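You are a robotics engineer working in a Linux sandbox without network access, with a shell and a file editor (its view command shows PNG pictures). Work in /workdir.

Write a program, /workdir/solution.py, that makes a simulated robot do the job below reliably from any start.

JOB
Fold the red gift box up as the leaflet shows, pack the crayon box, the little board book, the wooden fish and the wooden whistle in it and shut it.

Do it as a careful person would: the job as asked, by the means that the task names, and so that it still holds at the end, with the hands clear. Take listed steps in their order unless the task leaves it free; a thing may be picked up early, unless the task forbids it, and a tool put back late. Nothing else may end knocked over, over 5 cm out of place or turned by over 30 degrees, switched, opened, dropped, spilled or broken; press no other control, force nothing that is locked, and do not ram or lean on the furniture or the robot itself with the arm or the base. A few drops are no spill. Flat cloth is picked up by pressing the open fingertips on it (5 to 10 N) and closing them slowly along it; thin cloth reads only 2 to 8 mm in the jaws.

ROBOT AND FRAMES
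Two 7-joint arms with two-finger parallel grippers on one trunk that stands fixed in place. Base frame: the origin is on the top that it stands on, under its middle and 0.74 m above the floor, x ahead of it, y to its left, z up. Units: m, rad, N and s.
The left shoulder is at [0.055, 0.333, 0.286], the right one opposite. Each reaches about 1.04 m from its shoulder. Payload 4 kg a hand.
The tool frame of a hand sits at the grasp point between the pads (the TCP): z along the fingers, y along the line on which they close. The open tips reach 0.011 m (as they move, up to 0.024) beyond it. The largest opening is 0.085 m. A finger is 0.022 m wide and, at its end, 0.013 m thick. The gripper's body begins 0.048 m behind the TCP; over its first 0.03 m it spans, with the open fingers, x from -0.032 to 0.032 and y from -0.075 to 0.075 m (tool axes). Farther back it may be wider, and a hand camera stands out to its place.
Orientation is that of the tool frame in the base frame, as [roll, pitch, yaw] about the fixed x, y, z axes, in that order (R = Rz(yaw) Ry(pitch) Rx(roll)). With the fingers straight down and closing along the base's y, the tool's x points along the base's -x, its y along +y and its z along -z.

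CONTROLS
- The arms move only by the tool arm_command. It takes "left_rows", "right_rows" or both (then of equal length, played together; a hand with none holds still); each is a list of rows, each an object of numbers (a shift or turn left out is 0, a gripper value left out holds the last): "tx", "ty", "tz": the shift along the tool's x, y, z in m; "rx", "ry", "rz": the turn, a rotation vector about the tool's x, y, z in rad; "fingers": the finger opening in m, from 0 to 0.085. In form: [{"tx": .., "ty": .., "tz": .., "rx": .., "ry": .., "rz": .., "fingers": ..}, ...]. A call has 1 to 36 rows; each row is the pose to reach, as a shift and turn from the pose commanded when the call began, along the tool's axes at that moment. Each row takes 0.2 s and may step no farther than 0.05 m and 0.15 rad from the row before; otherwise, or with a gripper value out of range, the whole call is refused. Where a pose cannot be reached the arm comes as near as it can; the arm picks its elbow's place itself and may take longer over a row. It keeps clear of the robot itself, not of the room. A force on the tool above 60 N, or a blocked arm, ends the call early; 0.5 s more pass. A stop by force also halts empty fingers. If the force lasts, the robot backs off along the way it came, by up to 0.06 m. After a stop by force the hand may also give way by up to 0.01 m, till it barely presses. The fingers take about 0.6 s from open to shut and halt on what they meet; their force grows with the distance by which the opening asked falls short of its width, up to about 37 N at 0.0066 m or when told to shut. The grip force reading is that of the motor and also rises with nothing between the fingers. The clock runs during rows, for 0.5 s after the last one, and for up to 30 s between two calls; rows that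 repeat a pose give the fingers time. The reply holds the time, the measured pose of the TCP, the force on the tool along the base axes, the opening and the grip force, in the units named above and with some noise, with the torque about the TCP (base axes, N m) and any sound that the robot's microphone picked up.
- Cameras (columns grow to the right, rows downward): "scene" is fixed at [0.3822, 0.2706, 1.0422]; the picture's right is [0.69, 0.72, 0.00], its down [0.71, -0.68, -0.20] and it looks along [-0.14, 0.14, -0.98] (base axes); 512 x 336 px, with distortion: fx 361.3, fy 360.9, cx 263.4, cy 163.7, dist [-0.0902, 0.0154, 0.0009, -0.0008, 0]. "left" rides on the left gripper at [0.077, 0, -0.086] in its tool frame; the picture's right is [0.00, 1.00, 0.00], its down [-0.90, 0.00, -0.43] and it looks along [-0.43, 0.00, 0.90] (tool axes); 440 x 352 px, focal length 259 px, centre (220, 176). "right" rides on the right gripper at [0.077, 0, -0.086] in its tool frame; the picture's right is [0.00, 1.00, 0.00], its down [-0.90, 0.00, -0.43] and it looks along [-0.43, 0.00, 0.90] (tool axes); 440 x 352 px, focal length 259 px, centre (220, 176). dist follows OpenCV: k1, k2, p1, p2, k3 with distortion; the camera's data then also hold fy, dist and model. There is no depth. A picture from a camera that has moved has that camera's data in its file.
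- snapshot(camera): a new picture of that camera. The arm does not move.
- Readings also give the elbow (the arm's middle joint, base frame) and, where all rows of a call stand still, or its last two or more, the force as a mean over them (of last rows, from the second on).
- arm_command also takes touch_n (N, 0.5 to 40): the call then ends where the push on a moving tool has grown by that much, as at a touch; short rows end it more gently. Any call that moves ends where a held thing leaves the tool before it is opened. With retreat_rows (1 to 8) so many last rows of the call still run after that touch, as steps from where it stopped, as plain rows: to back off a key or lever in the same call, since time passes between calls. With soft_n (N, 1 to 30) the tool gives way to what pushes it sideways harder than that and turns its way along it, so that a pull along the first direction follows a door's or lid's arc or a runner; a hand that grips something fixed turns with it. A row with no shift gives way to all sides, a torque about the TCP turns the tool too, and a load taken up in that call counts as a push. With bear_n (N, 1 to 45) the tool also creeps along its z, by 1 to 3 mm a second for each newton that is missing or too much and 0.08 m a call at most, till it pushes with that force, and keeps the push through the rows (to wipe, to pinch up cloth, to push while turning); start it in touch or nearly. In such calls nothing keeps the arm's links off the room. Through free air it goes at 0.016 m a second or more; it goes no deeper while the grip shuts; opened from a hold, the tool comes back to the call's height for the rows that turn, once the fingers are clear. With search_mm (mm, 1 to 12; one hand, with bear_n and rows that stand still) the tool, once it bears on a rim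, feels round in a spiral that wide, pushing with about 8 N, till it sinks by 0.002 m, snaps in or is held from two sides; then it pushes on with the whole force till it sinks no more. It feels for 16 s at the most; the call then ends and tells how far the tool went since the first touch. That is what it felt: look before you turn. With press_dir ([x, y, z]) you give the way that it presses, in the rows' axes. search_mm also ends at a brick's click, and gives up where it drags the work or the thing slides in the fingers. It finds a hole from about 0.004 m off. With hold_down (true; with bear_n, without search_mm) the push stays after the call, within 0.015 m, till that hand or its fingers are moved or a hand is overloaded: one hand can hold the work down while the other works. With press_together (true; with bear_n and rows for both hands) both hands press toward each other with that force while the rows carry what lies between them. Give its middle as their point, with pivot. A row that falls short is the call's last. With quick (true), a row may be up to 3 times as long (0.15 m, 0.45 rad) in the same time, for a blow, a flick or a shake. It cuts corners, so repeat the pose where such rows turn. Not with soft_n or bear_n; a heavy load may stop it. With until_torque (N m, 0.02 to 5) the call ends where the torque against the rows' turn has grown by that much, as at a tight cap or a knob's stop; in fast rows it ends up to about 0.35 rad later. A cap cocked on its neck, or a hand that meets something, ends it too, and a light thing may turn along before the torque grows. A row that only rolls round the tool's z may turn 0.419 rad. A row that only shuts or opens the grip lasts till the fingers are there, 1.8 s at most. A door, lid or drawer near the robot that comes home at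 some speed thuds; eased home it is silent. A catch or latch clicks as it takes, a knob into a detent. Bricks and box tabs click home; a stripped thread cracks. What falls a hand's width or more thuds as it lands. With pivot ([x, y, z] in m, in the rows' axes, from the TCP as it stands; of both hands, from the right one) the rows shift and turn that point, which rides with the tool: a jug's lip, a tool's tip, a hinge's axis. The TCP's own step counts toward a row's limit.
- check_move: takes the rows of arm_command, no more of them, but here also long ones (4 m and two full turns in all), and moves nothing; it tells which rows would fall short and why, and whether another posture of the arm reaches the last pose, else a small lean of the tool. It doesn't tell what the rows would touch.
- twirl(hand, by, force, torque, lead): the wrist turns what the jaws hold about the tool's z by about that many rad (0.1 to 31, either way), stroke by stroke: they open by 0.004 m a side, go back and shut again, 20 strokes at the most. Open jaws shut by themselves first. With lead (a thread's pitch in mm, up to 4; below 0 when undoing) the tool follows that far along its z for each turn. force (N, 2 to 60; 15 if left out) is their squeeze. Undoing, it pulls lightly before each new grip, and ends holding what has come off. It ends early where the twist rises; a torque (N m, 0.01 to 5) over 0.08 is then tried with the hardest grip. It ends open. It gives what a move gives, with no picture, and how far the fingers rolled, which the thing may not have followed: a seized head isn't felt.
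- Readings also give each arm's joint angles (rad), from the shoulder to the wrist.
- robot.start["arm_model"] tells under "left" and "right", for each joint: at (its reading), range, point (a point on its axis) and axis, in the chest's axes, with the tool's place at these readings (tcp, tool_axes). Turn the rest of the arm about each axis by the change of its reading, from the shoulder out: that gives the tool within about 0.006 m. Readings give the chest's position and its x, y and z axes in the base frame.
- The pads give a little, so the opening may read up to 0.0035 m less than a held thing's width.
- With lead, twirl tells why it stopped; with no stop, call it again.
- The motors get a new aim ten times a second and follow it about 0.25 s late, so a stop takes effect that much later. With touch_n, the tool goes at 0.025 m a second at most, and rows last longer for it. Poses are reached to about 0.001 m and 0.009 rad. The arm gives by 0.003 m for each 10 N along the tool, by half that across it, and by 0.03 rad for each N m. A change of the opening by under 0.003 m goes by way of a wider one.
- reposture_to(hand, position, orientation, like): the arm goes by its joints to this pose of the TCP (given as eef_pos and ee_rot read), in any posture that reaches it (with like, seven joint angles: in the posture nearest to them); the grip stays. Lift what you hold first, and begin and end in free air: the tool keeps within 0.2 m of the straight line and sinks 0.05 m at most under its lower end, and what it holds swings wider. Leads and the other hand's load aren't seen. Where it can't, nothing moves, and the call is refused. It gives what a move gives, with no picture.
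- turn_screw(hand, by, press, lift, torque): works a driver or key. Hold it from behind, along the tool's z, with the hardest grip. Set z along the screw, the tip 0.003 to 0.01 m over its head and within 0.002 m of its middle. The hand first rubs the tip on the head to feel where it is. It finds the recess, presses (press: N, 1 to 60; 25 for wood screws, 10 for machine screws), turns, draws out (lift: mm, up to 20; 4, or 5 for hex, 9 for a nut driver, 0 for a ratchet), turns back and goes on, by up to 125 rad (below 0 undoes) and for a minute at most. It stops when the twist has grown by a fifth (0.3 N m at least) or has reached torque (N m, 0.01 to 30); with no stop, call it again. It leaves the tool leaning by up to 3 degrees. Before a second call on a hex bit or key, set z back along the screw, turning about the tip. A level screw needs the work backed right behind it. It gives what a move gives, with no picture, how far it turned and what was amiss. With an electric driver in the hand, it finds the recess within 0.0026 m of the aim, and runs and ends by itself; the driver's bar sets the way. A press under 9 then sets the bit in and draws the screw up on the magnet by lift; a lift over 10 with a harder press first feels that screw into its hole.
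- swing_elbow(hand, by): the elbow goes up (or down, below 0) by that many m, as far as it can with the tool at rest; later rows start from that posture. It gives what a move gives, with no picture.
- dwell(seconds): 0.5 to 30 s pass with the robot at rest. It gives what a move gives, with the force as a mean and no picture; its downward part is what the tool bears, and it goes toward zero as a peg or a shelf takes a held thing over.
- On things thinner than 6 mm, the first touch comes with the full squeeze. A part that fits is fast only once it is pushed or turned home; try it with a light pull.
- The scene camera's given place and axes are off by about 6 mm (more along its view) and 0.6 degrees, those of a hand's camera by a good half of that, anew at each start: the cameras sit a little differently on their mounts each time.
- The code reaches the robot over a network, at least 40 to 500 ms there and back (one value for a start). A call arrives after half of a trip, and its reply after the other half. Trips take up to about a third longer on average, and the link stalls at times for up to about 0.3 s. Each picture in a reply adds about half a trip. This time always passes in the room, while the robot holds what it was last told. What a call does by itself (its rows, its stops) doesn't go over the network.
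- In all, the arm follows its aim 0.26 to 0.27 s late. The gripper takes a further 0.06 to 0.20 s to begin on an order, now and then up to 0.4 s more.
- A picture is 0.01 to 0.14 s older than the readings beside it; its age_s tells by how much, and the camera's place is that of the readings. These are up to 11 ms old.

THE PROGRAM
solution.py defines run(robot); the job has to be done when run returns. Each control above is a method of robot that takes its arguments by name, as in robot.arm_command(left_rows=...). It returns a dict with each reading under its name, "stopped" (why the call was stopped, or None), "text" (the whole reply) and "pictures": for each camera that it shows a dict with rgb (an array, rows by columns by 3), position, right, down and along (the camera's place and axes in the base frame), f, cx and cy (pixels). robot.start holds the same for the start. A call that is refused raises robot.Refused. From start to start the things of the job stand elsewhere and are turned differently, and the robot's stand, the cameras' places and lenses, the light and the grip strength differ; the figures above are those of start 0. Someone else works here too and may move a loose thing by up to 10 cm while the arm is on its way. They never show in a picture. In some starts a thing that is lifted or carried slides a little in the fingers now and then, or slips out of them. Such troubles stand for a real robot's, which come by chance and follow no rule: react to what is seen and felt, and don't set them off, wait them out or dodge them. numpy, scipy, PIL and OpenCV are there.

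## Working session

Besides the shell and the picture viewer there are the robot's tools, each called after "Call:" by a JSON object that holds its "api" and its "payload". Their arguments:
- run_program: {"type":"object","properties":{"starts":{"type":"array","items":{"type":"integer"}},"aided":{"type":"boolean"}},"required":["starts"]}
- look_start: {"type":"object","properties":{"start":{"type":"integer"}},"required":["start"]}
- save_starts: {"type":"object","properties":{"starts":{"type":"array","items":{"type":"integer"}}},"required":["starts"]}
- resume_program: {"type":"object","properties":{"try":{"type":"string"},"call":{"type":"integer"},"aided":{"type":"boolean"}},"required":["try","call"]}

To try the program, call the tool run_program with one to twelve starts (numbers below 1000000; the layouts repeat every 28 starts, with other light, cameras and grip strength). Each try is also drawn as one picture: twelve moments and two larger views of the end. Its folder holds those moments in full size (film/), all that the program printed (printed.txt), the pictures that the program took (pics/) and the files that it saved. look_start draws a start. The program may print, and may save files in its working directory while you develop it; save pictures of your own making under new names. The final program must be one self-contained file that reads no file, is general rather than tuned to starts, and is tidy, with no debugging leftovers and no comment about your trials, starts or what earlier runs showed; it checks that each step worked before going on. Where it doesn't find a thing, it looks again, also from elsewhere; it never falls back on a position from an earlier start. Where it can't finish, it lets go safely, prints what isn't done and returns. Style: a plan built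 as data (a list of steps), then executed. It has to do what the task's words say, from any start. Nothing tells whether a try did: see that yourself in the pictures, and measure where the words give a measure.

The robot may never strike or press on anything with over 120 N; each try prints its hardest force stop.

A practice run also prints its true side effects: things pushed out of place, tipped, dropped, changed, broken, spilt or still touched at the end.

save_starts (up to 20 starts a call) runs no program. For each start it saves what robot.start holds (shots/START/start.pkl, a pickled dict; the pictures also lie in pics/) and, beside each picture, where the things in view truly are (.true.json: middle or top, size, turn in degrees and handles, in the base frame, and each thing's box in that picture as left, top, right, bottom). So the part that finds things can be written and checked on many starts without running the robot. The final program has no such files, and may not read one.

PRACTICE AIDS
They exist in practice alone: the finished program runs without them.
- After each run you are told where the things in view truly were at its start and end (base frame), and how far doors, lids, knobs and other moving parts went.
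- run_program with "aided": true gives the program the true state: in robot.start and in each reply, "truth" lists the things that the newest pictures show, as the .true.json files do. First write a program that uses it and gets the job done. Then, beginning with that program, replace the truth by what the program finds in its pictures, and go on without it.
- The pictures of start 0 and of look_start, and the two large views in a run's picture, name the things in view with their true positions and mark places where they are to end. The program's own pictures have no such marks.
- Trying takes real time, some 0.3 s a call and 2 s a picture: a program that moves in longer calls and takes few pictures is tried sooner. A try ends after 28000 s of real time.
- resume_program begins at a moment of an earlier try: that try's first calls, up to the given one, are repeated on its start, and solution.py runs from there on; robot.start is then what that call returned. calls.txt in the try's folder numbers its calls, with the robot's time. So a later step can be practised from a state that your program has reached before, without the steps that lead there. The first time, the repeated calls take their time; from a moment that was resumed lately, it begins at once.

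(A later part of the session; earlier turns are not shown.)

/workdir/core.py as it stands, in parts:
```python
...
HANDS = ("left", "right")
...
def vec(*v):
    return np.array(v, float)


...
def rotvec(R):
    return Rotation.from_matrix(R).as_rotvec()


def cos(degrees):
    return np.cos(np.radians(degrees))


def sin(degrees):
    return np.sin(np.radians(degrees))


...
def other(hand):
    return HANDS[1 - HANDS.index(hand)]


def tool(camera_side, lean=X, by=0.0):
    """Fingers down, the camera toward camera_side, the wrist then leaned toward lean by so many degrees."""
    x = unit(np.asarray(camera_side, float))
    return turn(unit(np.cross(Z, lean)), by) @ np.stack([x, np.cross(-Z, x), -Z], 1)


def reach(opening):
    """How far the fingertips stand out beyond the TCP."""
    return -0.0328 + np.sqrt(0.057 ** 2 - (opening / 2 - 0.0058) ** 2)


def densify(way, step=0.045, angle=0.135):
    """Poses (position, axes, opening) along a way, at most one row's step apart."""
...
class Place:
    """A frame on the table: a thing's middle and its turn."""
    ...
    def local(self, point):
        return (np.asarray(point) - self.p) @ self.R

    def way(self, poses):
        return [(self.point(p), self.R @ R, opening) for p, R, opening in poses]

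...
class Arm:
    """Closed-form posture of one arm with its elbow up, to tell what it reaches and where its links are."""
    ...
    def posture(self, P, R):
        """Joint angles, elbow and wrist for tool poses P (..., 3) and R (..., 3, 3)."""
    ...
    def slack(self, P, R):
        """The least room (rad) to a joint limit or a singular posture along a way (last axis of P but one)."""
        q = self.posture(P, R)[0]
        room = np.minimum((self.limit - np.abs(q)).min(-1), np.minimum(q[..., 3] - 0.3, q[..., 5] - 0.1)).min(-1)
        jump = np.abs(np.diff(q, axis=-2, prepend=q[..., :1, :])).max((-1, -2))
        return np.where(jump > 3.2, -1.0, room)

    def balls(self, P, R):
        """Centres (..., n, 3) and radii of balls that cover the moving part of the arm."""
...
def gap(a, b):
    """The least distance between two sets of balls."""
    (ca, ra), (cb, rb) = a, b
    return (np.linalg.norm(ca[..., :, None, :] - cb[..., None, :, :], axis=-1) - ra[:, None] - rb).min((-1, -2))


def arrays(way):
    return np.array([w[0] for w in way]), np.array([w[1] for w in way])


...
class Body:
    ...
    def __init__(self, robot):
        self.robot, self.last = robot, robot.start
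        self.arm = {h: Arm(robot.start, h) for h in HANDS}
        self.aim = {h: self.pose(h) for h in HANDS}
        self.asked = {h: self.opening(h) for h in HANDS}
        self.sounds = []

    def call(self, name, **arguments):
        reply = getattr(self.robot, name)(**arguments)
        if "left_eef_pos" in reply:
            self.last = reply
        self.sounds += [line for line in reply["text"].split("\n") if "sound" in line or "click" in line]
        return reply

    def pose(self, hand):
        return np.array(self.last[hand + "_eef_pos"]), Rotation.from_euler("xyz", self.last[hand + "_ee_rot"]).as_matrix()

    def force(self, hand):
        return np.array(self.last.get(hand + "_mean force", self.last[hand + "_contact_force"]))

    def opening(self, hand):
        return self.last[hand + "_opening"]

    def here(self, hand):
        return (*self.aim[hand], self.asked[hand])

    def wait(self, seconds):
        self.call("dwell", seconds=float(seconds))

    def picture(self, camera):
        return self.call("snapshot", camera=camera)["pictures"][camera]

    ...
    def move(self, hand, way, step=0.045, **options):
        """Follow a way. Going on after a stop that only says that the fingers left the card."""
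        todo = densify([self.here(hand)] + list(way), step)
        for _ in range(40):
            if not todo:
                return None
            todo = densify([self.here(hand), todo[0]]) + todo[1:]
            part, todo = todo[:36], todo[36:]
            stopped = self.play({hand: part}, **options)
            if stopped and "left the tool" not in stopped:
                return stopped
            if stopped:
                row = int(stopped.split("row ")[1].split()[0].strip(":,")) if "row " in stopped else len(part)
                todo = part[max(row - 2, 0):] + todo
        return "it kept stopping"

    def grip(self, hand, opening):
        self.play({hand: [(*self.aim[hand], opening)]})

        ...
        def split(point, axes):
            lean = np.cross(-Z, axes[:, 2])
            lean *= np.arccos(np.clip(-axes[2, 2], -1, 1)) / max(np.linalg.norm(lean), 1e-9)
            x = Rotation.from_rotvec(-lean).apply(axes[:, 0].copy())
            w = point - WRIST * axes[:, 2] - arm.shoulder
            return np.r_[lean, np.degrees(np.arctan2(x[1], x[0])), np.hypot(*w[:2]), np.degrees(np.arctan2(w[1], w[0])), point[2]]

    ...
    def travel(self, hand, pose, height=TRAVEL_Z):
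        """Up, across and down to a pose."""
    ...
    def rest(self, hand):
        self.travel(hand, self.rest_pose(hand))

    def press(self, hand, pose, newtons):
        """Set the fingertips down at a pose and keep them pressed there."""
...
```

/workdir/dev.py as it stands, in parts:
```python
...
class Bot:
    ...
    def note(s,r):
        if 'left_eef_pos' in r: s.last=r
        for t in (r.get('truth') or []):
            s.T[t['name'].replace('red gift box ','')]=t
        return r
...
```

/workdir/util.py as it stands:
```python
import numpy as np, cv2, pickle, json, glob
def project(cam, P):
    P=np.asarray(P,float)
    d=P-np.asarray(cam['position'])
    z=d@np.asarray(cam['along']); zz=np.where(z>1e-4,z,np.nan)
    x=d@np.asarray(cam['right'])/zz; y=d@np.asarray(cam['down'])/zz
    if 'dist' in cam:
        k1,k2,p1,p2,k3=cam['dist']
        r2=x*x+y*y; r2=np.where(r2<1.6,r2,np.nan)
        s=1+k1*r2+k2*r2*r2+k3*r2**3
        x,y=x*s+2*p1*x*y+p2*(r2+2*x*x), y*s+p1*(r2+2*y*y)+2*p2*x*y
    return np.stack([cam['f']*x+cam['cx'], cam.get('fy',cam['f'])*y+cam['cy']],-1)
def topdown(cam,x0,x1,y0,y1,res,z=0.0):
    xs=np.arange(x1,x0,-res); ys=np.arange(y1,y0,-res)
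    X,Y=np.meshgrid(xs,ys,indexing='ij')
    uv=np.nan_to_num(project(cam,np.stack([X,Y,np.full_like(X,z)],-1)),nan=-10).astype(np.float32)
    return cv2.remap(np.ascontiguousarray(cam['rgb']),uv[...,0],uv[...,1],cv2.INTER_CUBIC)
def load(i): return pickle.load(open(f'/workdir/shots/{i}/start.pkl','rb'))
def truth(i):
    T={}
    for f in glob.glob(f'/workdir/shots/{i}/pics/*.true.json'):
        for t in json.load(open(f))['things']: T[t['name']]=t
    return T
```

```bash
cd /workdir
cat > aid.py <<'EOF'
from core import *
np.set_printoptions(precision=4,suppress=True,linewidth=200)
class Aided(Body):
    def __init__(s,robot):
        super().__init__(robot); s.T={}; s.note(robot.start); s.n=0
    def note(s,r):
        for t in (r.get('truth') or []): s.T[t['name'].replace('red gift box ','')]=t
        if r.get('truth'): s.seen=r['truth']
    def call(s,name,**k):
        r=super().call(name,**k); s.note(r); s.n+=1
        if r.get('stopped') and 'touch_n' not in k and 'left the tool' not in r['stopped']: print('STOP',r['stopped'][:90])
        while s.sounds: print('SOUND',s.sounds.pop(0)[:100])
        return r
    def place(s):
        b=s.T['red gift box']; c=vec(*b['centre'][:2],0)
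        yaw=b['yaw']
        w=s.T.get('front wall') or s.T['back wall']; sg=1 if 'front wall' in s.T else -1
        P=Place(c[0],c[1],yaw)
        if sg*P.local(w['pivot'])[1]>0: P=Place(c[0],c[1],yaw+180)
        return P
    def now(s):
        return ' '.join(''.join(w[0] for w in t['name'].split()[3:])+'=%d'%round(t['now']) for t in s.seen if 'now' in t and round(t['now']))
    def say(s,tag,h=None,P=None):
        b=s.T['red gift box']
        f='' if h is None else ' F'+str(((P.R.T if P else np.eye(3))@s.force(h)).round(1))
        print(f"[{s.n}] {tag}{f} | {s.now()} | {b['centre'][0]} {b['centre'][1]} {b['yaw']} t{b['tilt']}")
EOF
cat > solution.py <<'EOF'
import sys; sys.path.insert(0,'/workdir')
from aid import *
TIP=0.0239
def corner(point,R,toward):
    """TCP pose with the shut tips' edge that faces `toward` at point"""
    s=np.sign(R[:,0]@toward)
    return point-R@vec(s*0.011,0,TIP),R,0.0
def run(robot):
    b=Aided(robot)
    P=b.place(); print(P)
    u=0.035
    for h in HANDS: b.rest(h)
    b.picture('scene')
    R=tool(-Y,Y,25); hold=(vec(u,0.03,0.003+0.011*sin(25))-R@vec(0,0,reach(0.06)),R,0.06)
    R=tool(Y,Y,25); hold2=(vec(u,0.03,0.003+0.011*sin(25))-R@vec(0,0,reach(0.06)),R,0.06)
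    def at(s,z,lean=0): return corner(vec(u,-0.059-s,z),tool(-Y,-Y,lean),Y)
    for h in HANDS: print(h,[round(float(b.arm[h].slack(*arrays(P.way([w])))),2) for w in (hold,hold2,at(.06,0))])
    H,L='left','right'
    hp=max(P.way([hold,hold2]),key=lambda w:b.arm[H].slack(*arrays([w])))
    b.travel(H,(hp[0]+0.02*Z,*hp[1:])); b.press(H,hp,38); b.say('held',H,P)
    b.travel(L,P.way([at(0.064,0.012)])[0])
    print(b.move(L,P.way([at(0.064,-0.01)]),step=0.002,touch_n=3), P.local(b.pose(L)[0]))
    z0=b.pose(L)[0][2]-TIP+0.0003
    b.move(L,P.way([at(0.0485,z0)]),step=0.004); b.say('push',L,P)
    for a in (5,10,20,35):
        b.move(L,P.way([at(0.0485*cos(a),z0+0.06*sin(a))]),step=0.004); b.say(a,L,P)
    for s,z in ((0.03,0.038),(0.015,0.043),(0.0015,0.047)):
        b.move(L,P.way([at(s,z)]),step=0.006); b.say(s,L,P)
    def arc(a): return at(0.047*cos(a)+0.0015*sin(a),0.0015+0.047*sin(a)-0.0015*cos(a),np.interp(a,[90,150],[0,15]))
    b.move(L,P.way([arc(a) for a in range(100,151,10)])); b.say('over',L,P)
    b.wait(25); b.say('held',L,P)
    b.move(L,P.way([arc(a) for a in range(140,89,-10)]+[at(0.015,0.05),at(0.015,0.1)])); b.say('free',L,P)
EOF
```

```text
(no output)
```

Call:
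{"api": "run_program", "payload": {"starts": [24], "aided": true}}

```text
start 24: the program crashed; ended at 8 s after 2 calls; force stops 0; side effects: none; picture: runs/020_start24/film.png
truly, at the start (base frame, m): red gift box middle [0.237, -0.106, 0.002], turned 101.0 degrees; crayon box middle [0.267, 0.136, 0.009], turned -35.0 degrees; red gift box inside top [0.234, -0.107, 0.003], turned 101.0 degrees; little board book middle [0.087, 0.101, 0.009], turned -121.0 degrees; wooden fish middle [0.274, 0.302, 0.009], turned 110.0 degrees; wooden whistle middle [-0.005, 0.179, 0.009], turned -171.0 degrees; red gift box front wall middle [0.324, -0.089, 0.002], turned to 0.0 degrees (shut 90.0, open 0.0); red gift box left front ear middle [0.347, -0.207, 0.002], turned to -0.0 degrees (shut 90.0, open 0.0); red gift box right front ear middle [0.299, 0.03, 0.002], turned to -0.0 degrees (shut 90.0, open 0.0); red gift box left outer wall middle [0.263, -0.231, 0.002], turned to -0.0 degrees (shut 90.0, open 0.0); red gift box left wall top middle [0.269, -0.264, 0.002], turned to 0.0 degrees (shut 90.0, open 0.0); red gift box right outer wall middle [0.212, 0.02, 0.002], turned to -0.0 degrees (shut 90.0, open 0.0); red gift box left inner wall middle [0.276, -0.295, 0.002], turned to 0.0 degrees (shut 90.0, open 0.0); red gift box right wall top middle [0.206, 0.052, 0.002], turned to -0.0 degrees (shut 90.0, open 0.0); red gift box back wall middle [0.151, -0.123, 0.002], turned to -0.0 degrees (shut 90.0, open 0.0); red gift box right inner wall middle [0.199, 0.083, 0.002], turned to 0.0 degrees (shut 90.0, open 0.0)
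truly, at the end (base frame, m): red gift box middle [0.237, -0.106, 0.002], turned 101.0 degrees; crayon box middle [0.267, 0.136, 0.009], turned -35.0 degrees; red gift box inside top [0.234, -0.107, 0.003], turned 101.0 degrees; little board book middle [0.087, 0.101, 0.009], turned -121.0 degrees; wooden fish middle [0.274, 0.302, 0.009], turned 110.0 degrees; wooden whistle middle [-0.005, 0.179, 0.009], turned -171.0 degrees; red gift box front wall middle [0.324, -0.089, 0.002], turned to 0.0 degrees (shut 90.0, open 0.0); red gift box left front ear middle [0.347, -0.207, 0.002], turned to -0.0 degrees (shut 90.0, open 0.0); red gift box right front ear middle [0.299, 0.03, 0.002], turned to -0.0 degrees (shut 90.0, open 0.0); red gift box left outer wall middle [0.263, -0.231, 0.002], turned to -0.0 degrees (shut 90.0, open 0.0); red gift box left wall top middle [0.269, -0.264, 0.002], turned to 0.0 degrees (shut 90.0, open 0.0); red gift box right outer wall middle [0.212, 0.02, 0.002], turned to -0.0 degrees (shut 90.0, open 0.0); red gift box left inner wall middle [0.276, -0.295, 0.002], turned to 0.0 degrees (shut 90.0, open 0.0); red gift box right wall top middle [0.206, 0.052, 0.002], turned to -0.0 degrees (shut 90.0, open 0.0); red gift box back wall middle [0.151, -0.123, 0.002], turned to -0.0 degrees (shut 90.0, open 0.0); red gift box right inner wall middle [0.199, 0.083, 0.002], turned to 0.0 degrees (shut 90.0, open 0.0)
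truly, parts that move: red gift box front wall turns from 90 (shut) to 0 (open) degrees: 0 at the start, 0 to 0 on the way, 0 at the end; red gift box left front ear turns from 90 (shut) to 0 (open) degrees: -0 at the start, -0 to -0 on the way, -0 at the end; red gift box right front ear turns from 90 (shut) to 0 (open) degrees: -0 at the start, -0 to -0 on the way, -0 at the end; red gift box left outer wall turns from 90 (shut) to 0 (open) degrees: -0 at the start, -0 to -0 on the way, -0 at the end; red gift box left wall top turns from 90 (shut) to 0 (open) degrees: 0 at the start, 0 to 0 on the way, 0 at the end; red gift box right outer wall turns from 90 (shut) to 0 (open) degrees: -0 at the start, -0 to -0 on the way, -0 at the end; red gift box left inner wall turns from 90 (shut) to 0 (open) degrees: 0 at the start, 0 to 0 on the way, 0 at the end; red gift box right wall top turns from 90 (shut) to 0 (open) degrees: -0 at the start, -0 to -0 on the way, -0 at the end
(0.2370, -0.1060, 101.0 deg)
Traceback (most recent call last):
  File "solution.py", line 12, in run
    for h in HANDS: b.rest(h)
                    ~~~~~~^^^
  File "/workdir/core.py", line 275, in rest
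    self.travel(hand, self.rest_pose(hand))
    ~~~~~~~~~~~^^^^^^^^^^^^^^^^^^^^^^^^^^^^
  File "/workdir/core.py", line 260, in travel
    stopped = self.move(hand, [top] + self.crossing(hand, top, over) + [pose])
  File "/workdir/core.py", line 216, in move
    stopped = self.play({hand: part}, **options)
  File "/workdir/core.py", line 201, in play
    stopped = self.call("arm_command", **{h + "_rows": self.rows(h, w) for h, w in poses.items()}, **options)["stopped"]
              ~~~~~~~~~^^^^^^^^^^^^^^^^^^^^^^^^^^^^^^^^^^^^^^^^^^^^^^^^^^^^^^^^^^^^^^^^^^^^^^^^^^^^^^^^^^^^^^
  File "/workdir/aid.py", line 10, in call
    r=super().call(name,**k); s.note(r); s.n+=1
  File "/workdir/core.py", line 170, in call
    reply = getattr(self.robot, name)(**arguments)
Refused: 0.0851 is not a number from 0 to 0.085
```

```bash
cd /workdir; sed -i 's/self.asked = {h: self.opening(h) for h in HANDS}/self.asked = {h: min(max(self.opening(h), 0.0), OPEN) for h in HANDS}/' core.py
cat > mock.py <<'EOF'
"""kinematic stand-in: python mock.py START  -> runs solution.run, checks row limits and joint slack"""
import sys, numpy as np, runpy, copy
from scipy.spatial.transform import Rotation as Rot
from util import load, truth
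import core
class Refused(Exception): pass
class Mock:
    Refused=Refused
    def __init__(s,i):
        s.start=load(i); s.start['truth']=list(truth(i).values()); s.s={k:v for k,v in s.start.items() if k!='pictures'}; s.s['text']=''; s.s['stopped']=None
        s.arm={h:core.Arm(s.start,h) for h in core.HANDS}; s.n=0
    def rep(s): s.n+=1; return dict(s.s,pictures={})
    def arm_command(s,**k):
        for h in core.HANDS:
            rows=k.get(h+'_rows')
            if not rows: continue
            assert 1<=len(rows)<=36
            p=np.array(s.s[h+'_eef_pos']); R=Rot.from_euler('xyz',s.s[h+'_ee_rot']).as_matrix(); lp,lR=p,R; W=[(p,R)]
            for r in rows:
                q=p+R@[r.get(n,0) for n in('tx','ty','tz')]; Q=R@Rot.from_rotvec([r.get(n,0) for n in('rx','ry','rz')]).as_matrix()
                assert np.linalg.norm(q-lp)<=0.05 and np.linalg.norm(core.rotvec(lR.T@Q))<=0.15,'step'
                if 'fingers' in r: assert 0<=r['fingers']<=0.085; s.s[h+'_opening']=r['fingers']
                lp,lR=q,Q; W.append((q,Q))
            A=core.arrays(W); sl=float(s.arm[h].slack(*A)); o=core.other(h)
            g=core.gap(s.arm[h].balls(*A),s.arm[o].balls(np.array(s.s[o+'_eef_pos']),Rot.from_euler('xyz',s.s[o+'_ee_rot']).as_matrix())).min()
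            if sl<0.08 or g<0.012: print(f'   !! call {s.n+1} {h} slack {sl:.2f} gap {g:.3f} q',np.round(s.arm[h].posture(*A)[0][-1],2))
            s.s[h+'_eef_pos']=list(lp); s.s[h+'_ee_rot']=list(Rot.from_matrix(lR).as_euler('xyz'))
            s.s[h+'_contact_force']=[0,0,k.get('bear_n',0)]
        return s.rep()
    def dwell(s,seconds): assert .5<=seconds<=30; return s.rep()
    def snapshot(s,camera): return dict(s.rep(),pictures={camera:s.start['pictures'][camera]})
if __name__=='__main__':
    import io,contextlib
    m=Mock(int(sys.argv[1])); f=io.StringIO()
    try:
        with contextlib.redirect_stdout(f): runpy.run_path(sys.argv[2] if len(sys.argv)>2 else 'solution.py')['run'](m)
    finally:
        print('\n'.join(l for l in f.getvalue().split('\n') if not l.startswith('[')))
    print('calls',m.n)
EOF
python mock.py 24
```

```text
(0.2370, -0.1060, 101.0 deg)
   !! call 1 left slack 0.04 gap 0.325 q [-0.56  0.03 -0.    1.78  0.    1.32  0.56]
left [0.58, 0.58, 0.53]
right [-0.05, -0.05, 0.38]
None [ 0.035  -0.134   0.0139]
   !! call 16 right slack 0.43 gap 0.007 q [ 0.82  0.54  0.    2.08 -0.    0.53 -0.63]
   !! call 17 right slack 0.42 gap -0.002 q [ 0.85  0.51  0.    2.11 -0.    0.52 -0.65]
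   !! call 18 right slack 0.42 gap -0.017 q [ 0.78  0.64  0.    2.01 -0.22  0.72 -0.4 ]
   !! call 20 right slack 0.42 gap -0.017 q [ 0.82  0.41  0.    2.02  0.    0.71 -0.63]

calls 20
```

```bash
cd /workdir; sed -i 's/hp=max(P.way(\[hold,hold2\]).*/hp=P.way([hold2])[0]/; s/\[90,150\],\[0,15\]/[90,150],[8,20]/; s/at(s,z)\]),step=0.006/at(s,z,8*(s<0.01))]),step=0.006/' solution.py; python mock.py 24
```

```text
(0.2370, -0.1060, 101.0 deg)
   !! call 1 left slack 0.04 gap 0.325 q [-0.56  0.03 -0.    1.78  0.    1.32  0.56]
left [0.58, 0.58, 0.53]
right [-0.05, -0.05, 0.38]
None [ 0.035  -0.134   0.0139]

calls 20
```

Call:
{"api": "run_program", "payload": {"starts": [24], "aided": true}}

```text
start 24: the program ran to its end; ended at 76 s after 22 calls; force stops 0; side effects: gift box is still touched; picture: runs/021_start24/film.png
truly, at the start (base frame, m): red gift box middle [0.237, -0.106, 0.002], turned 101.0 degrees; crayon box middle [0.267, 0.136, 0.009], turned -35.0 degrees; red gift box inside top [0.234, -0.107, 0.003], turned 101.0 degrees; little board book middle [0.087, 0.101, 0.009], turned -121.0 degrees; wooden fish middle [0.274, 0.302, 0.009], turned 110.0 degrees; wooden whistle middle [-0.005, 0.179, 0.009], turned -171.0 degrees; red gift box front wall middle [0.324, -0.089, 0.002], turned to 0.0 degrees (shut 90.0, open 0.0); red gift box left front ear middle [0.347, -0.207, 0.002], turned to -0.0 degrees (shut 90.0, open 0.0); red gift box right front ear middle [0.299, 0.03, 0.002], turned to -0.0 degrees (shut 90.0, open 0.0); red gift box left outer wall middle [0.263, -0.231, 0.002], turned to -0.0 degrees (shut 90.0, open 0.0); red gift box left wall top middle [0.269, -0.264, 0.002], turned to 0.0 degrees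 (shut 90.0, open 0.0); red gift box right outer wall middle [0.212, 0.02, 0.002], turned to -0.0 degrees (shut 90.0, open 0.0); red gift box left inner wall middle [0.276, -0.295, 0.002], turned to 0.0 degrees (shut 90.0, open 0.0); red gift box right wall top middle [0.206, 0.052, 0.002], turned to -0.0 degrees (shut 90.0, open 0.0); red gift box back wall middle [0.151, -0.123, 0.002], turned to -0.0 degrees (shut 90.0, open 0.0); red gift box right inner wall middle [0.199, 0.083, 0.002], turned to 0.0 degrees (shut 90.0, open 0.0)
truly, at the end (base frame, m): red gift box middle [0.237, -0.107, 0.002], turned 102.0 degrees; crayon box middle [0.267, 0.136, 0.009], turned -35.0 degrees; red gift box inside top [0.233, -0.107, 0.003], turned 102.0 degrees; little board book middle [0.087, 0.101, 0.009], turned -121.0 degrees; wooden fish middle [0.274, 0.302, 0.009], turned 110.0 degrees; wooden whistle middle [-0.005, 0.179, 0.009], turned -171.0 degrees; red gift box back wall middle [0.15, -0.124, 0.002], turned to 0.1 degrees (shut 90.0, open 0.0); red gift box front wall middle [0.296, -0.094, 0.031], turned to 86.0 degrees (shut 90.0, open 0.0); red gift box right back ear middle [0.127, -0.006, 0.002], turned to 0.1 degrees (shut 90.0, open 0.0); red gift box right outer wall middle [0.211, 0.019, 0.002], turned to 0.1 degrees (shut 90.0, open 0.0); red gift box right front ear middle [0.276, 0.025, 0.029], turned to -9.7 degrees (shut 90.0, open 0.0); red gift box right wall top middle [0.204, 0.051, 0.002], turned to -0.0 degrees (shut 90.0, open 0.0); red gift box lid middle [0.065, -0.142, 0.002], turned to -0.0 degrees (shut 90.0, open 0.0); red gift box right lid wing middle [0.042, -0.036, 0.002], turned to 0.0 degrees (shut 90.0, open 0.0); red gift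 box left back ear middle [0.176, -0.243, 0.002], turned to 0.0 degrees (shut 90.0, open 0.0); red gift box right inner wall middle [0.198, 0.083, 0.002], turned to -0.0 degrees (shut 90.0, open 0.0)
truly, parts that move: red gift box front wall turns from 90 (shut) to 0 (open) degrees: 0 at the start, 0 to 144.2 on the way, 86 at the end; red gift box left front ear turns from 90 (shut) to 0 (open) degrees: -0 at the start, -22.2 to -0 on the way, -22.2 at the end; red gift box right front ear turns from 90 (shut) to 0 (open) degrees: -0 at the start, -22.2 to -0 on the way, -9.7 at the end; red gift box left outer wall turns from 90 (shut) to 0 (open) degrees: -0 at the start, -0 to -0 on the way, -0 at the end; red gift box left wall top turns from 90 (shut) to 0 (open) degrees: 0 at the start, 0 to 0 on the way, 0 at the end; red gift box right outer wall turns from 90 (shut) to 0 (open) degrees: -0 at the start, -0 to 0.1 on the way, 0.1 at the end; red gift box left inner wall turns from 90 (shut) to 0 (open) degrees: 0 at the start, 0 to 0 on the way, 0 at the end; red gift box right wall top turns from 90 (shut) to 0 (open) degrees: -0 at the start, -0 to -0 on the way, -0 at the end
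(0.2370, -0.1060, 101.0 deg)
left [0.58, 0.58, 0.53]
right [-0.05, -0.05, 0.38]
[8] held F[ 5.   0.  31.9] |  | 0.238 -0.106 101.0 t0
stopped in row 9 (right hand): the force on the tool changed by as much as was asked; the commanded pose now lies on the row's line, as far along as the tool got [ 0.0335 -0.1346  0.0239]
[12] push F[ -4.6 -15.2  -0.5] | fw=2 | 0.237 -0.106 102.0 t0
[13] 5 F[ -2.4 -14.3  -1.1] | fw=7 | 0.237 -0.106 102.0 t0
[14] 10 F[ -2.4 -14.6  -0.5] | fw=12 | 0.237 -0.106 102.0 t0
[15] 20 F[ -3.1 -13.4  -0.4] | fw=22 | 0.237 -0.106 102.0 t0
[16] 35 F[-0.7 -9.1  2. ] | fw=37 | 0.237 -0.106 102.0 t0
[17] 0.03 F[ -2.8 -13.2   7.4] | fw=46 | 0.237 -0.106 102.0 t0
[18] 0.015 F[ -5.6 -13.9  19. ] | fw=63 | 0.237 -0.106 102.0 t0
[19] 0.0015 F[-6.4 -8.  25.2] | fw=80 | 0.237 -0.106 102.0 t0
[20] over F[-1.9 -4.6 10.9] | fw=141 rfe=-12 lfe=-12 | 0.237 -0.106 102.0 t0
[21] held F[-1.7 -3.4  8.6] | fw=144 rfe=-22 lfe=-22 | 0.237 -0.106 102.0 t0
[22] free F[-0.3 -0.   0.5] | fw=86 rfe=-10 | 0.237 -0.107 102.0 t0
```

```bash
cd /workdir; ls runs/021_start24/film; cat runs/021_start24/calls.txt | cut -c1-100 | head -8; python -c "
from util import *
import cv2
ims=[]
for i in (24,14):
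    s=load(i); im=topdown(s['pictures']['scene'],-0.25,0.6,-0.65,0.5,0.0025); ims.append(im)
cv2.imwrite('v/a.png',np.hstack(ims)[...,::-1])
"
```

```text
00_0s.png
01_7s.png
02_15s.png
03_15s.png
04_23s.png
05_28s.png
06_28s.png
07_33s.png
08_38s.png
09_45s.png
10_73s.png
11_76s.png
1 7.3 s arm_command
2 14.6 s arm_command
3 14.7 s snapshot
4 22.4 s arm_command
5 23.3 s arm_command
6 24.4 s arm_command
7 25.6 s arm_command
8 27.6 s arm_command
```

View /workdir/v/a.png

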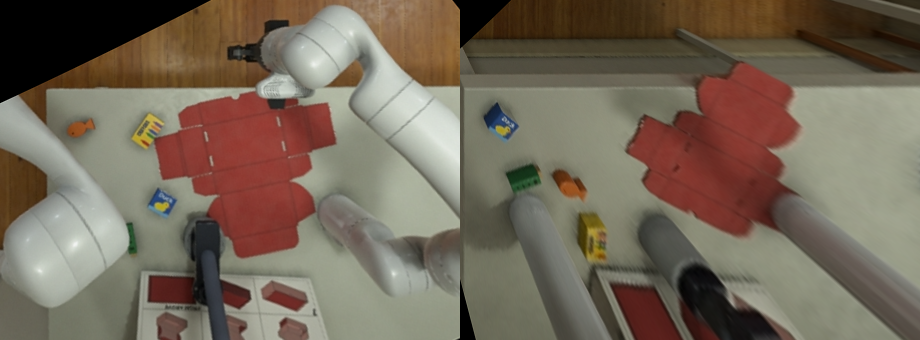

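```bash
cd /workdir; cat > strokes.py <<'EOF'
from core import *
TIP=0.0239
def corner(point,R,toward):
    """TCP pose with the shut tips' edge that faces `toward` at point"""
    s=np.sign(R[:,0]@toward)
    return point-R@vec(s*0.011,0,TIP),R,0.0
def pad(point,R,opening):
    return point-R@vec(0,0,reach(opening)),R,opening
def pinch(u,side,opening,lean=0.0):
    R=tool(side*X,np.sign(u)*X,lean)
    return vec(u,-0.059,0.024)-R@vec(0,0,TIP),R,opening
def up(pose,dz): return (pose[0]+dz*Z,*pose[1:])
def best(b,P,options,hands=HANDS):
    L=[(float(b.arm[h].slack(*arrays(densify([w[0]]+w)))),i,h) for i,w in enumerate(P.way(o) for o in options) for h in hands]
    return max(L)
EOF
cat > solution.py <<'EOF'
import sys; sys.path.insert(0,'/workdir')
from aid import *
from strokes import *
def run(robot):
    b=Aided(robot)
    P=Place(0.237,-0.1065,101.7)
    b.move('left',[up(b.here('left'),0.03)]); b.rest('left')
    b.picture('scene')
    path=[P]+[Place(0.29,-0.17,a) for a in np.linspace(102,270,13)]+[Place(0.27,-0.14,270)]
    opts=[(float(b.arm[h].slack(*arrays([Q.way([pinch(u,s,0)])[0] for Q in path]))),h,u,s) for h in HANDS for u in (-.035,.035) for s in (1,-1)]
    sl,h,u,s=max(opts); print(sl,h,u,s)
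    if h=='left': b.rest('right')
    b.travel(h,P.way([pinch(u,s,0.035)])[0]); b.grip(h,0.0); b.say('pinched %.4f'%b.opening(h),h,P)
    b.move(h,[up(Q.way([pinch(u,s,0)])[0],0.001) for Q in path],step=0.02); P=path[-1]; b.say('moved',h,P)
    b.grip(h,0.03); b.move(h,[up(b.here(h),0.08)]); b.rest(h); b.picture('scene'); b.say('rest'); print(b.place())
    # back wall
    H,L='left','right'; sd=-1
    hold=[pad(vec(sd*0.145,-0.02,0.003+0.011*sin(30)),tool(c*X,sd*X,30),0.05) for c in (1,-1)]
    sl,i,_=best(b,P,[[w] for w in hold],[H]); print('hold',sl,i)
    hp=P.way([hold[i]])[0]
    b.travel(H,up(hp,0.02)); b.press(H,hp,38); b.say('held',H,P)
    u=sd*0.05
    def at(s,z,lean=0): return corner(vec(u,0.059+s,z),tool(cs*Y,Y,lean),-Y)
    r=0.226
    for cs in (1,-1): print(cs,b.arm[L].slack(*arrays(P.way([at(r*cos(a),r*sin(a)) for a in range(0,141,10)]))))
    cs=1
    b.travel(L,P.way([at(r+0.008,0.015)])[0])
    st=b.move(L,P.way([at(r+0.008,-0.03)]),step=0.004,touch_n=3); print(bool(st), P.local(b.pose(L)[0]))
    b.move(L,P.way([at(r+0.008,-0.03,0),at(r+0.008,-0.03,35),at(r-0.02,-0.03,35)])); b.say('under',L,P)
    for a in (0,20,40,60,80,100,120,135):
        b.move(L,P.way([at((r-0.02)*cos(a),(r-0.02)*sin(a),np.interp(a,[0,90,130],[35,15,5]))]),step=0.02); b.say(a,L,P)
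EOF
cat > /tmp/m.py <<'EOF'
EOF
python mock.py 24
```

```text
   !! call 1 left slack 0.04 gap 0.325 q [-0.13  0.34  0.    1.57  0.    1.23 -3.01]
   !! call 2 left slack 0.04 gap 0.325 q [-0.56  0.03 -0.    1.78  0.    1.32  0.56]
0.2467230375272904 left -0.035 -1
(0.2370, -0.1060, 101.0 deg)
hold 0.015953149240384157 1
   !! call 12 left slack 0.02 gap 0.316 q [ 0.7   0.62 -0.    2.51 -2.25  0.52 -0.02]
   !! call 13 left slack 0.02 gap 0.388 q [ 0.7   0.68 -0.    2.51 -2.34  0.56  0.08]
   !! call 14 left slack 0.02 gap 0.396 q [ 0.7   0.71 -0.    2.51 -2.37  0.58  0.11]
   !! call 15 left slack 0.02 gap 0.400 q [ 0.7   0.71 -0.    2.51 -2.37  0.58  0.11]
1 0.2631604728109189
-1 0.2631604728109189
False [-0.05    0.304  -0.0061]
   !! call 18 right slack -0.30 gap 0.214 q [ 0.34  1.45 -0.    0.44 -0.2   1.83 -0.34]

calls 26
```

```bash
cd /workdir; python - <<'EOF'
s=open('solution.py').read()
s=s.replace("0.003+0.011*sin(30)),tool(c*X,sd*X,30)","0.003+0.011*sin(20)),tool(c*X,sd*X,20)")
i=s.index("    st=b.move(L")
s=s[:i]+'''    st=b.move(L,P.way([at(r+0.008,-0.008)]),step=0.004,touch_n=3); print(bool(st), P.local(b.pose(L)[0]))
    z0=b.pose(L)[0][2]-TIP+0.0003
    st=b.move(L,P.way([at(r-0.012,z0)]),step=0.002,touch_n=3); r=P.local(b.pose(L)[0])[1]-0.059-0.011; b.say('edge %.4f'%r,L,P)
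    for a in (0,10,20,40,55,70):
        q=r-np.interp(a,[0,20,70],[0.002,0.004,0.004])
        b.move(L,P.way([at(q*cos(k),z0*cos(k)+q*sin(k),np.interp(k,[0,40,70],[0,10,35])) for k in np.arange(a,max(a-10,-1),-5)[::-1]]),step=0.02); b.say(a,L,P)
    for a in (70,90,110,125,140):
        b.move(L,P.way([at(0.2*cos(a),0.2*sin(a),np.interp(a,[70,125],[35,0]))]),step=0.03); b.say(a,L,P)
    b.wait(10); b.say('held',L,P)
    b.move(L,P.way([at(0.2*cos(a),0.2*sin(a),np.interp(a,[70,125],[35,0])) for a in range(130,59,-10)])); b.picture('scene'); b.say('free',L,P)
'''
open('solution.py','w').write(s)
EOF
python mock.py 24
```

```text
   !! call 1 left slack 0.04 gap 0.325 q [-0.13  0.34  0.    1.57  0.    1.23 -3.01]
   !! call 2 left slack 0.04 gap 0.325 q [-0.56  0.03 -0.    1.78  0.    1.32  0.56]
0.2467230375272904 left -0.035 -1
(0.2370, -0.1060, 101.0 deg)
hold 0.1369449722721936 1
1 0.2631604728109189
-1 0.2631604728109189
False [-0.05    0.304   0.0159]

calls 32
```

Call:
{"api": "resume_program", "payload": {"try": "021_start24", "call": 22, "aided": true}}

```text
start 24: the program crashed; ended at 79 s after 3 calls; force stops 0; side effects: none; picture: runs/022_start24/film.png
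truly, at the start (base frame, m): red gift box middle [0.237, -0.106, 0.002], turned 101.0 degrees; crayon box middle [0.267, 0.136, 0.009], turned -35.0 degrees; red gift box inside top [0.234, -0.107, 0.003], turned 101.0 degrees; little board book middle [0.087, 0.101, 0.009], turned -121.0 degrees; wooden fish middle [0.274, 0.302, 0.009], turned 110.0 degrees; wooden whistle middle [-0.005, 0.179, 0.009], turned -171.0 degrees; red gift box front wall middle [0.324, -0.089, 0.002], turned to 0.0 degrees (shut 90.0, open 0.0); red gift box left front ear middle [0.347, -0.207, 0.002], turned to -0.0 degrees (shut 90.0, open 0.0); red gift box right front ear middle [0.299, 0.03, 0.002], turned to -0.0 degrees (shut 90.0, open 0.0); red gift box left outer wall middle [0.263, -0.231, 0.002], turned to -0.0 degrees (shut 90.0, open 0.0); red gift box left wall top middle [0.269, -0.264, 0.002], turned to 0.0 degrees (shut 90.0, open 0.0); red gift box right outer wall middle [0.212, 0.02, 0.002], turned to -0.0 degrees (shut 90.0, open 0.0); red gift box left inner wall middle [0.276, -0.295, 0.002], turned to 0.0 degrees (shut 90.0, open 0.0); red gift box right wall top middle [0.206, 0.052, 0.002], turned to -0.0 degrees (shut 90.0, open 0.0); red gift box back wall middle [0.151, -0.123, 0.002], turned to -0.0 degrees (shut 90.0, open 0.0); red gift box right inner wall middle [0.199, 0.083, 0.002], turned to 0.0 degrees (shut 90.0, open 0.0)
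truly, at the end (base frame, m): red gift box middle [0.237, -0.107, 0.002], turned 101.0 degrees; crayon box middle [0.267, 0.136, 0.009], turned -35.0 degrees; red gift box inside top [0.233, -0.107, 0.003], turned 101.0 degrees; little board book middle [0.087, 0.101, 0.009], turned -121.0 degrees; wooden fish middle [0.274, 0.302, 0.009], turned 110.0 degrees; wooden whistle middle [-0.005, 0.179, 0.009], turned -171.0 degrees; red gift box front wall middle [0.297, -0.094, 0.031], turned to 86.2 degrees (shut 90.0, open 0.0); red gift box right front ear middle [0.277, 0.025, 0.029], turned to -10.0 degrees (shut 90.0, open 0.0); red gift box right outer wall middle [0.211, 0.019, 0.002], turned to 0.1 degrees (shut 90.0, open 0.0); red gift box left front ear middle [0.325, -0.212, 0.029], turned to -10.0 degrees (shut 90.0, open 0.0); red gift box right wall top middle [0.205, 0.051, 0.002], turned to -0.0 degrees (shut 90.0, open 0.0); red gift box back wall middle [0.15, -0.124, 0.002], turned to 0.0 degrees (shut 90.0, open 0.0); red gift box right inner wall middle [0.198, 0.083, 0.002], turned to -0.0 degrees (shut 90.0, open 0.0); red gift box left outer wall middle [0.262, -0.232, 0.002], turned to 0.0 degrees (shut 90.0, open 0.0); red gift box right back ear middle [0.127, -0.005, 0.002], turned to 0.1 degrees (shut 90.0, open 0.0); red gift box left wall top middle [0.269, -0.264, 0.002], turned to -0.0 degrees (shut 90.0, open 0.0)
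truly, parts that move: red gift box front wall turns from 90 (shut) to 0 (open) degrees: 0 at the start, 0 to 144.5 on the way, 86.2 at the end; red gift box left front ear turns from 90 (shut) to 0 (open) degrees: -0 at the start, -22.9 to -0 on the way, -10 at the end; red gift box right front ear turns from 90 (shut) to 0 (open) degrees: -0 at the start, -22.9 to -0 on the way, -10 at the end; red gift box left outer wall turns from 90 (shut) to 0 (open) degrees: -0 at the start, -0 to -0 on the way, 0 at the end; red gift box left wall top turns from 90 (shut) to 0 (open) degrees: 0 at the start, 0 to 0 on the way, -0 at the end; red gift box right outer wall turns from 90 (shut) to 0 (open) degrees: -0 at the start, -0 to 0.1 on the way, 0.1 at the end; red gift box left inner wall turns from 90 (shut) to 0 (open) degrees: 0 at the start, 0 to 0 on the way, 0 at the end; red gift box right wall top turns from 90 (shut) to 0 (open) degrees: -0 at the start, -0 to -0 on the way, -0 at the end
Traceback (most recent call last):
  File "solution.py", line 7, in run
    b.move('left',[up(b.here('left'),0.03)]); b.rest('left')
                                              ~~~~~~^^^^^^^^
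  File "/workdir/core.py", line 275, in rest
    self.travel(hand, self.rest_pose(hand))
    ~~~~~~~~~~~^^^^^^^^^^^^^^^^^^^^^^^^^^^^
  File "/workdir/core.py", line 264, in travel
    raise Failed(f"the {hand} hand did not get to its place ({stopped}, {self.off(hand, pose):.3f})")
core.Failed: the left hand did not get to its place (None, 0.571)
```

```bash
cd /workdir; tail -4 runs/022_start24/calls.txt; ls runs/022_start24 runs/022_start24/film
```

```text
22 74.5 s arm_command
23 75.9 s arm_command
24 78.2 s arm_command
25 79.0 s arm_command
runs/022_start24:
calls.txt
film
film.png
printed.txt
solution.py

runs/022_start24/film:
00_0s.png
01_7s.png
02_14s.png
03_14s.png
04_22s.png
05_31s.png
06_37s.png
07_43s.png
08_72s.png
09_72s.png
10_78s.png
11_79s.png
```

View /workdir/runs/022_start24/film.png

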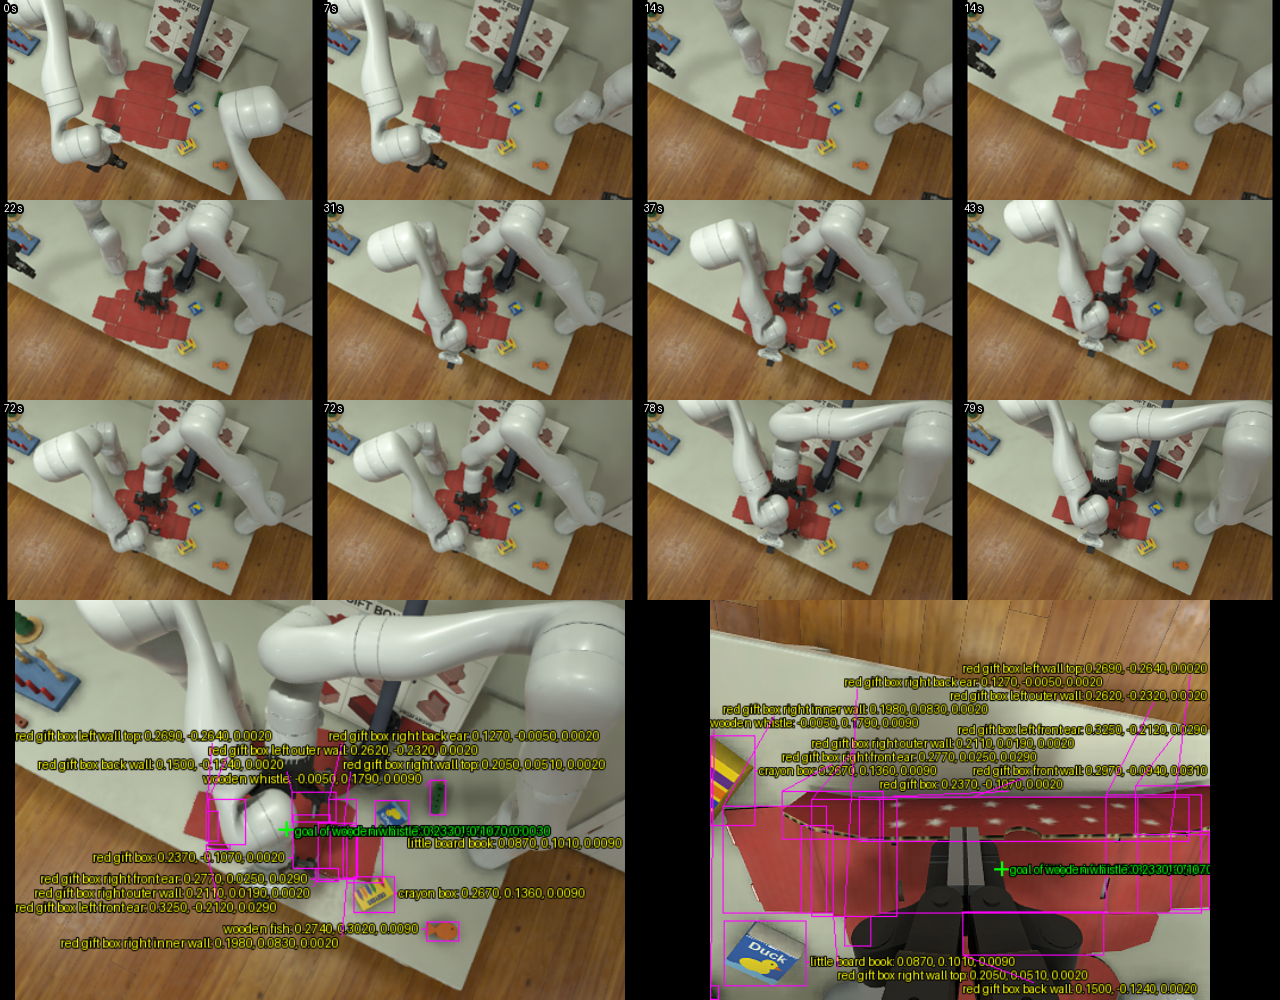

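```bash
cd /workdir; python - <<'EOF'
s=open('solution.py').read()
s=s.replace("    b.move('left',[up(b.here('left'),0.03)]); b.rest('left')\n","    b.rest('right'); b.move('left',[up(b.here('left'),0.03)]); b.rest('left')\n").replace("    if h=='left': b.rest('right')\n","")
open('solution.py','w').write(s)
s=open('aid.py').read()
s=s.replace("        while s.sounds","        if 'short' in r['text']: print('SHORT',[l[:200] for l in r['text'].split('\\n') if 'short' in l])\n        while s.sounds")
open('aid.py','w').write(s)
EOF
```

```text
(no output)
```

Call:
{"api": "resume_program", "payload": {"try": "021_start24", "call": 22, "aided": true}}

```text
start 24: the program ran to its end; ended at 156 s after 34 calls; force stops 0; side effects: gift box left dust is still touched; gift box left side is still touched; picture: runs/023_start24/film.png
truly, at the start (base frame, m): red gift box middle [0.237, -0.106, 0.002], turned 101.0 degrees; crayon box middle [0.267, 0.136, 0.009], turned -35.0 degrees; red gift box inside top [0.234, -0.107, 0.003], turned 101.0 degrees; little board book middle [0.087, 0.101, 0.009], turned -121.0 degrees; wooden fish middle [0.274, 0.302, 0.009], turned 110.0 degrees; wooden whistle middle [-0.005, 0.179, 0.009], turned -171.0 degrees; red gift box front wall middle [0.324, -0.089, 0.002], turned to 0.0 degrees (shut 90.0, open 0.0); red gift box left front ear middle [0.347, -0.207, 0.002], turned to -0.0 degrees (shut 90.0, open 0.0); red gift box right front ear middle [0.299, 0.03, 0.002], turned to -0.0 degrees (shut 90.0, open 0.0); red gift box left outer wall middle [0.263, -0.231, 0.002], turned to -0.0 degrees (shut 90.0, open 0.0); red gift box left wall top middle [0.269, -0.264, 0.002], turned to 0.0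 degrees (shut 90.0, open 0.0); red gift box right outer wall middle [0.212, 0.02, 0.002], turned to -0.0 degrees (shut 90.0, open 0.0); red gift box left inner wall middle [0.276, -0.295, 0.002], turned to 0.0 degrees (shut 90.0, open 0.0); red gift box right wall top middle [0.206, 0.052, 0.002], turned to -0.0 degrees (shut 90.0, open 0.0); red gift box back wall middle [0.151, -0.123, 0.002], turned to -0.0 degrees (shut 90.0, open 0.0); red gift box right inner wall middle [0.199, 0.083, 0.002], turned to 0.0 degrees (shut 90.0, open 0.0)
truly, at the end (base frame, m): red gift box middle [0.269, -0.139, 0.002], turned -90.0 degrees; crayon box middle [0.267, 0.136, 0.009], turned -35.0 degrees; red gift box inside top [0.273, -0.139, 0.003], turned -90.0 degrees; little board book middle [0.087, 0.101, 0.009], turned -121.0 degrees; wooden fish middle [0.274, 0.302, 0.009], turned 110.0 degrees; wooden whistle middle [-0.005, 0.179, 0.009], turned -171.0 degrees; red gift box left wall top middle [0.27, 0.022, 0.001], turned to 2.1 degrees (shut 90.0, open 0.0); red gift box left outer wall middle [0.27, -0.011, 0.001], turned to -0.2 degrees (shut 90.0, open 0.0); red gift box left front ear middle [0.204, -0.018, 0.029], turned to -10.0 degrees (shut 90.0, open 0.0); red gift box left inner wall middle [0.27, 0.054, 0.002], turned to -0.0 degrees (shut 90.0, open 0.0); red gift box left back ear middle [0.313, -0.019, 0.025], turned to 0.1 degrees (shut 90.0, open 0.0); red gift box left lid wing middle [0.255, -0.031, 0.093], turned to -6.2 degrees (shut 90.0, open 0.0); red gift box front wall middle [0.208, -0.139, 0.031], turned to 86.2 degrees (shut 90.0, open 0.0); red gift box back wall middle [0.311, -0.14, 0.026], turned to 124.2 degrees (shut 90.0,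 open 0.0); red gift box lid middle [0.254, -0.139, 0.091], turned to 11.1 degrees (shut 90.0, open 0.0); red gift box tuck flap middle [0.194, -0.139, 0.149], turned to 1.4 degrees (shut 90.0, open 0.0)
truly, parts that move: red gift box front wall turns from 90 (shut) to 0 (open) degrees: 0 at the start, 0 to 90.1 on the way, 86.2 at the end; red gift box left front ear turns from 90 (shut) to 0 (open) degrees: -0 at the start, -10 to -0 on the way, -10 at the end; red gift box right front ear turns from 90 (shut) to 0 (open) degrees: -0 at the start, -10 to -0 on the way, -10 at the end; red gift box left outer wall turns from 90 (shut) to 0 (open) degrees: -0 at the start, -0.2 to 0.1 on the way, -0.2 at the end; red gift box left wall top turns from 90 (shut) to 0 (open) degrees: 0 at the start, 0 to 2.1 on the way, 2.1 at the end; red gift box right outer wall turns from 90 (shut) to 0 (open) degrees: -0 at the start, -0 to 0.4 on the way, 0.4 at the end; red gift box left inner wall turns from 90 (shut) to 0 (open) degrees: 0 at the start, 0 to 0 on the way, -0 at the end; red gift box right wall top turns from 90 (shut) to 0 (open) degrees: -0 at the start, -0 to -0 on the way, 0 at the end
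0.24701155989629475 left -0.035 -1
[7] pinched 0.0029 F[ 0.1 -0.3  0.1] | fw=90 lfe=-10 rfe=-10 | 0.237 -0.107 102.0 t0
[8] moved F[ 0.5 -0.1 -0.6] | fw=90 lfe=-10 rfe=-10 | 0.269 -0.139 -90.0 t1
[13] rest | rfe=-10 | 0.27 -0.139 -90.0 t0
(0.2700, -0.1390, -90.0 deg)
hold 0.13724644631615135 1
[17] held F[-4.4 -1.4 30.6] | lwt=2 lfe=-10 fw=86 rfe=-10 | 0.27 -0.139 -90.0 t0
1 0.2630843309896127
-1 0.2630843309896127
False [-0.0507  0.3033  0.016 ]
[20] edge 0.2258 F[ 0.9 -0.1 -1.3] | lwt=2 lfe=-10 fw=86 | 0.269 -0.139 -90.0 t0
[21] 0 F[ 0.5  3.3 -0.4] | lwt=2 lfe=-10 fw=86 | 0.269 -0.139 -90.0 t0
[22] 10 F[0.6 3.1 0.6] | lwt=2 lfe=-10 tf=1 l=6 fw=86 bw=6 | 0.269 -0.139 -90.0 t0
[23] 20 F[1.5 3.3 0.3] | lwt=2 lfe=-10 tf=3 l=12 fw=86 bw=11 | 0.269 -0.139 -90.0 t0
[24] 40 F[-0.9 -0.  -0.8] | lwt=2 lfe=-10 tf=5 l=19 fw=86 bw=25 | 0.269 -0.139 -90.0 t0
[25] 55 F[ 0.4  0.6 -0.6] | lwt=2 lfe=-10 tf=5 l=19 fw=86 bw=40 | 0.269 -0.139 -90.0 t0
[26] 70 F[0.3 1.1 0.3] | lwt=2 lfe=-10 tf=5 l=18 fw=86 bw=55 | 0.269 -0.139 -90.0 t0
[27] 70 F[-0.1  1.4 -0.9] | lwt=2 lfe=-10 tf=4 l=16 fw=86 bw=58 | 0.269 -0.139 -90.0 t0
[28] 90 F[-0.4  0.6  0.9] | lwt=2 lfe=-10 tf=3 l=16 fw=86 bw=78 | 0.269 -0.139 -90.0 t0
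[29] 110 F[0.1 0.7 0.3] | lwt=2 lfe=-10 tf=3 l=14 fw=86 bw=100 | 0.269 -0.139 -90.0 t0
[30] 125 F[-0.1  1.4  0.7] | lwt=2 lfe=-10 tf=4 llw=-21 l=16 fw=86 bw=114 | 0.269 -0.139 -90.0 t0
[31] 140 F[0.8 0.1 0.6] | lwt=2 lfe=-10 tf=3 llw=-11 l=15 fw=86 bw=130 | 0.269 -0.139 -90.0 t0
[32] held F[0.2 0.1 0.7] | lwt=2 lfe=-10 tf=3 llw=-11 l=14 fw=86 bw=131 | 0.269 -0.139 -90.0 t0
[34] free F[-0.4 -1.   0.6] | lfe=-10 llw=-6 fw=86 bw=124 l=11 tf=1 | 0.269 -0.139 -90.0 t0
```

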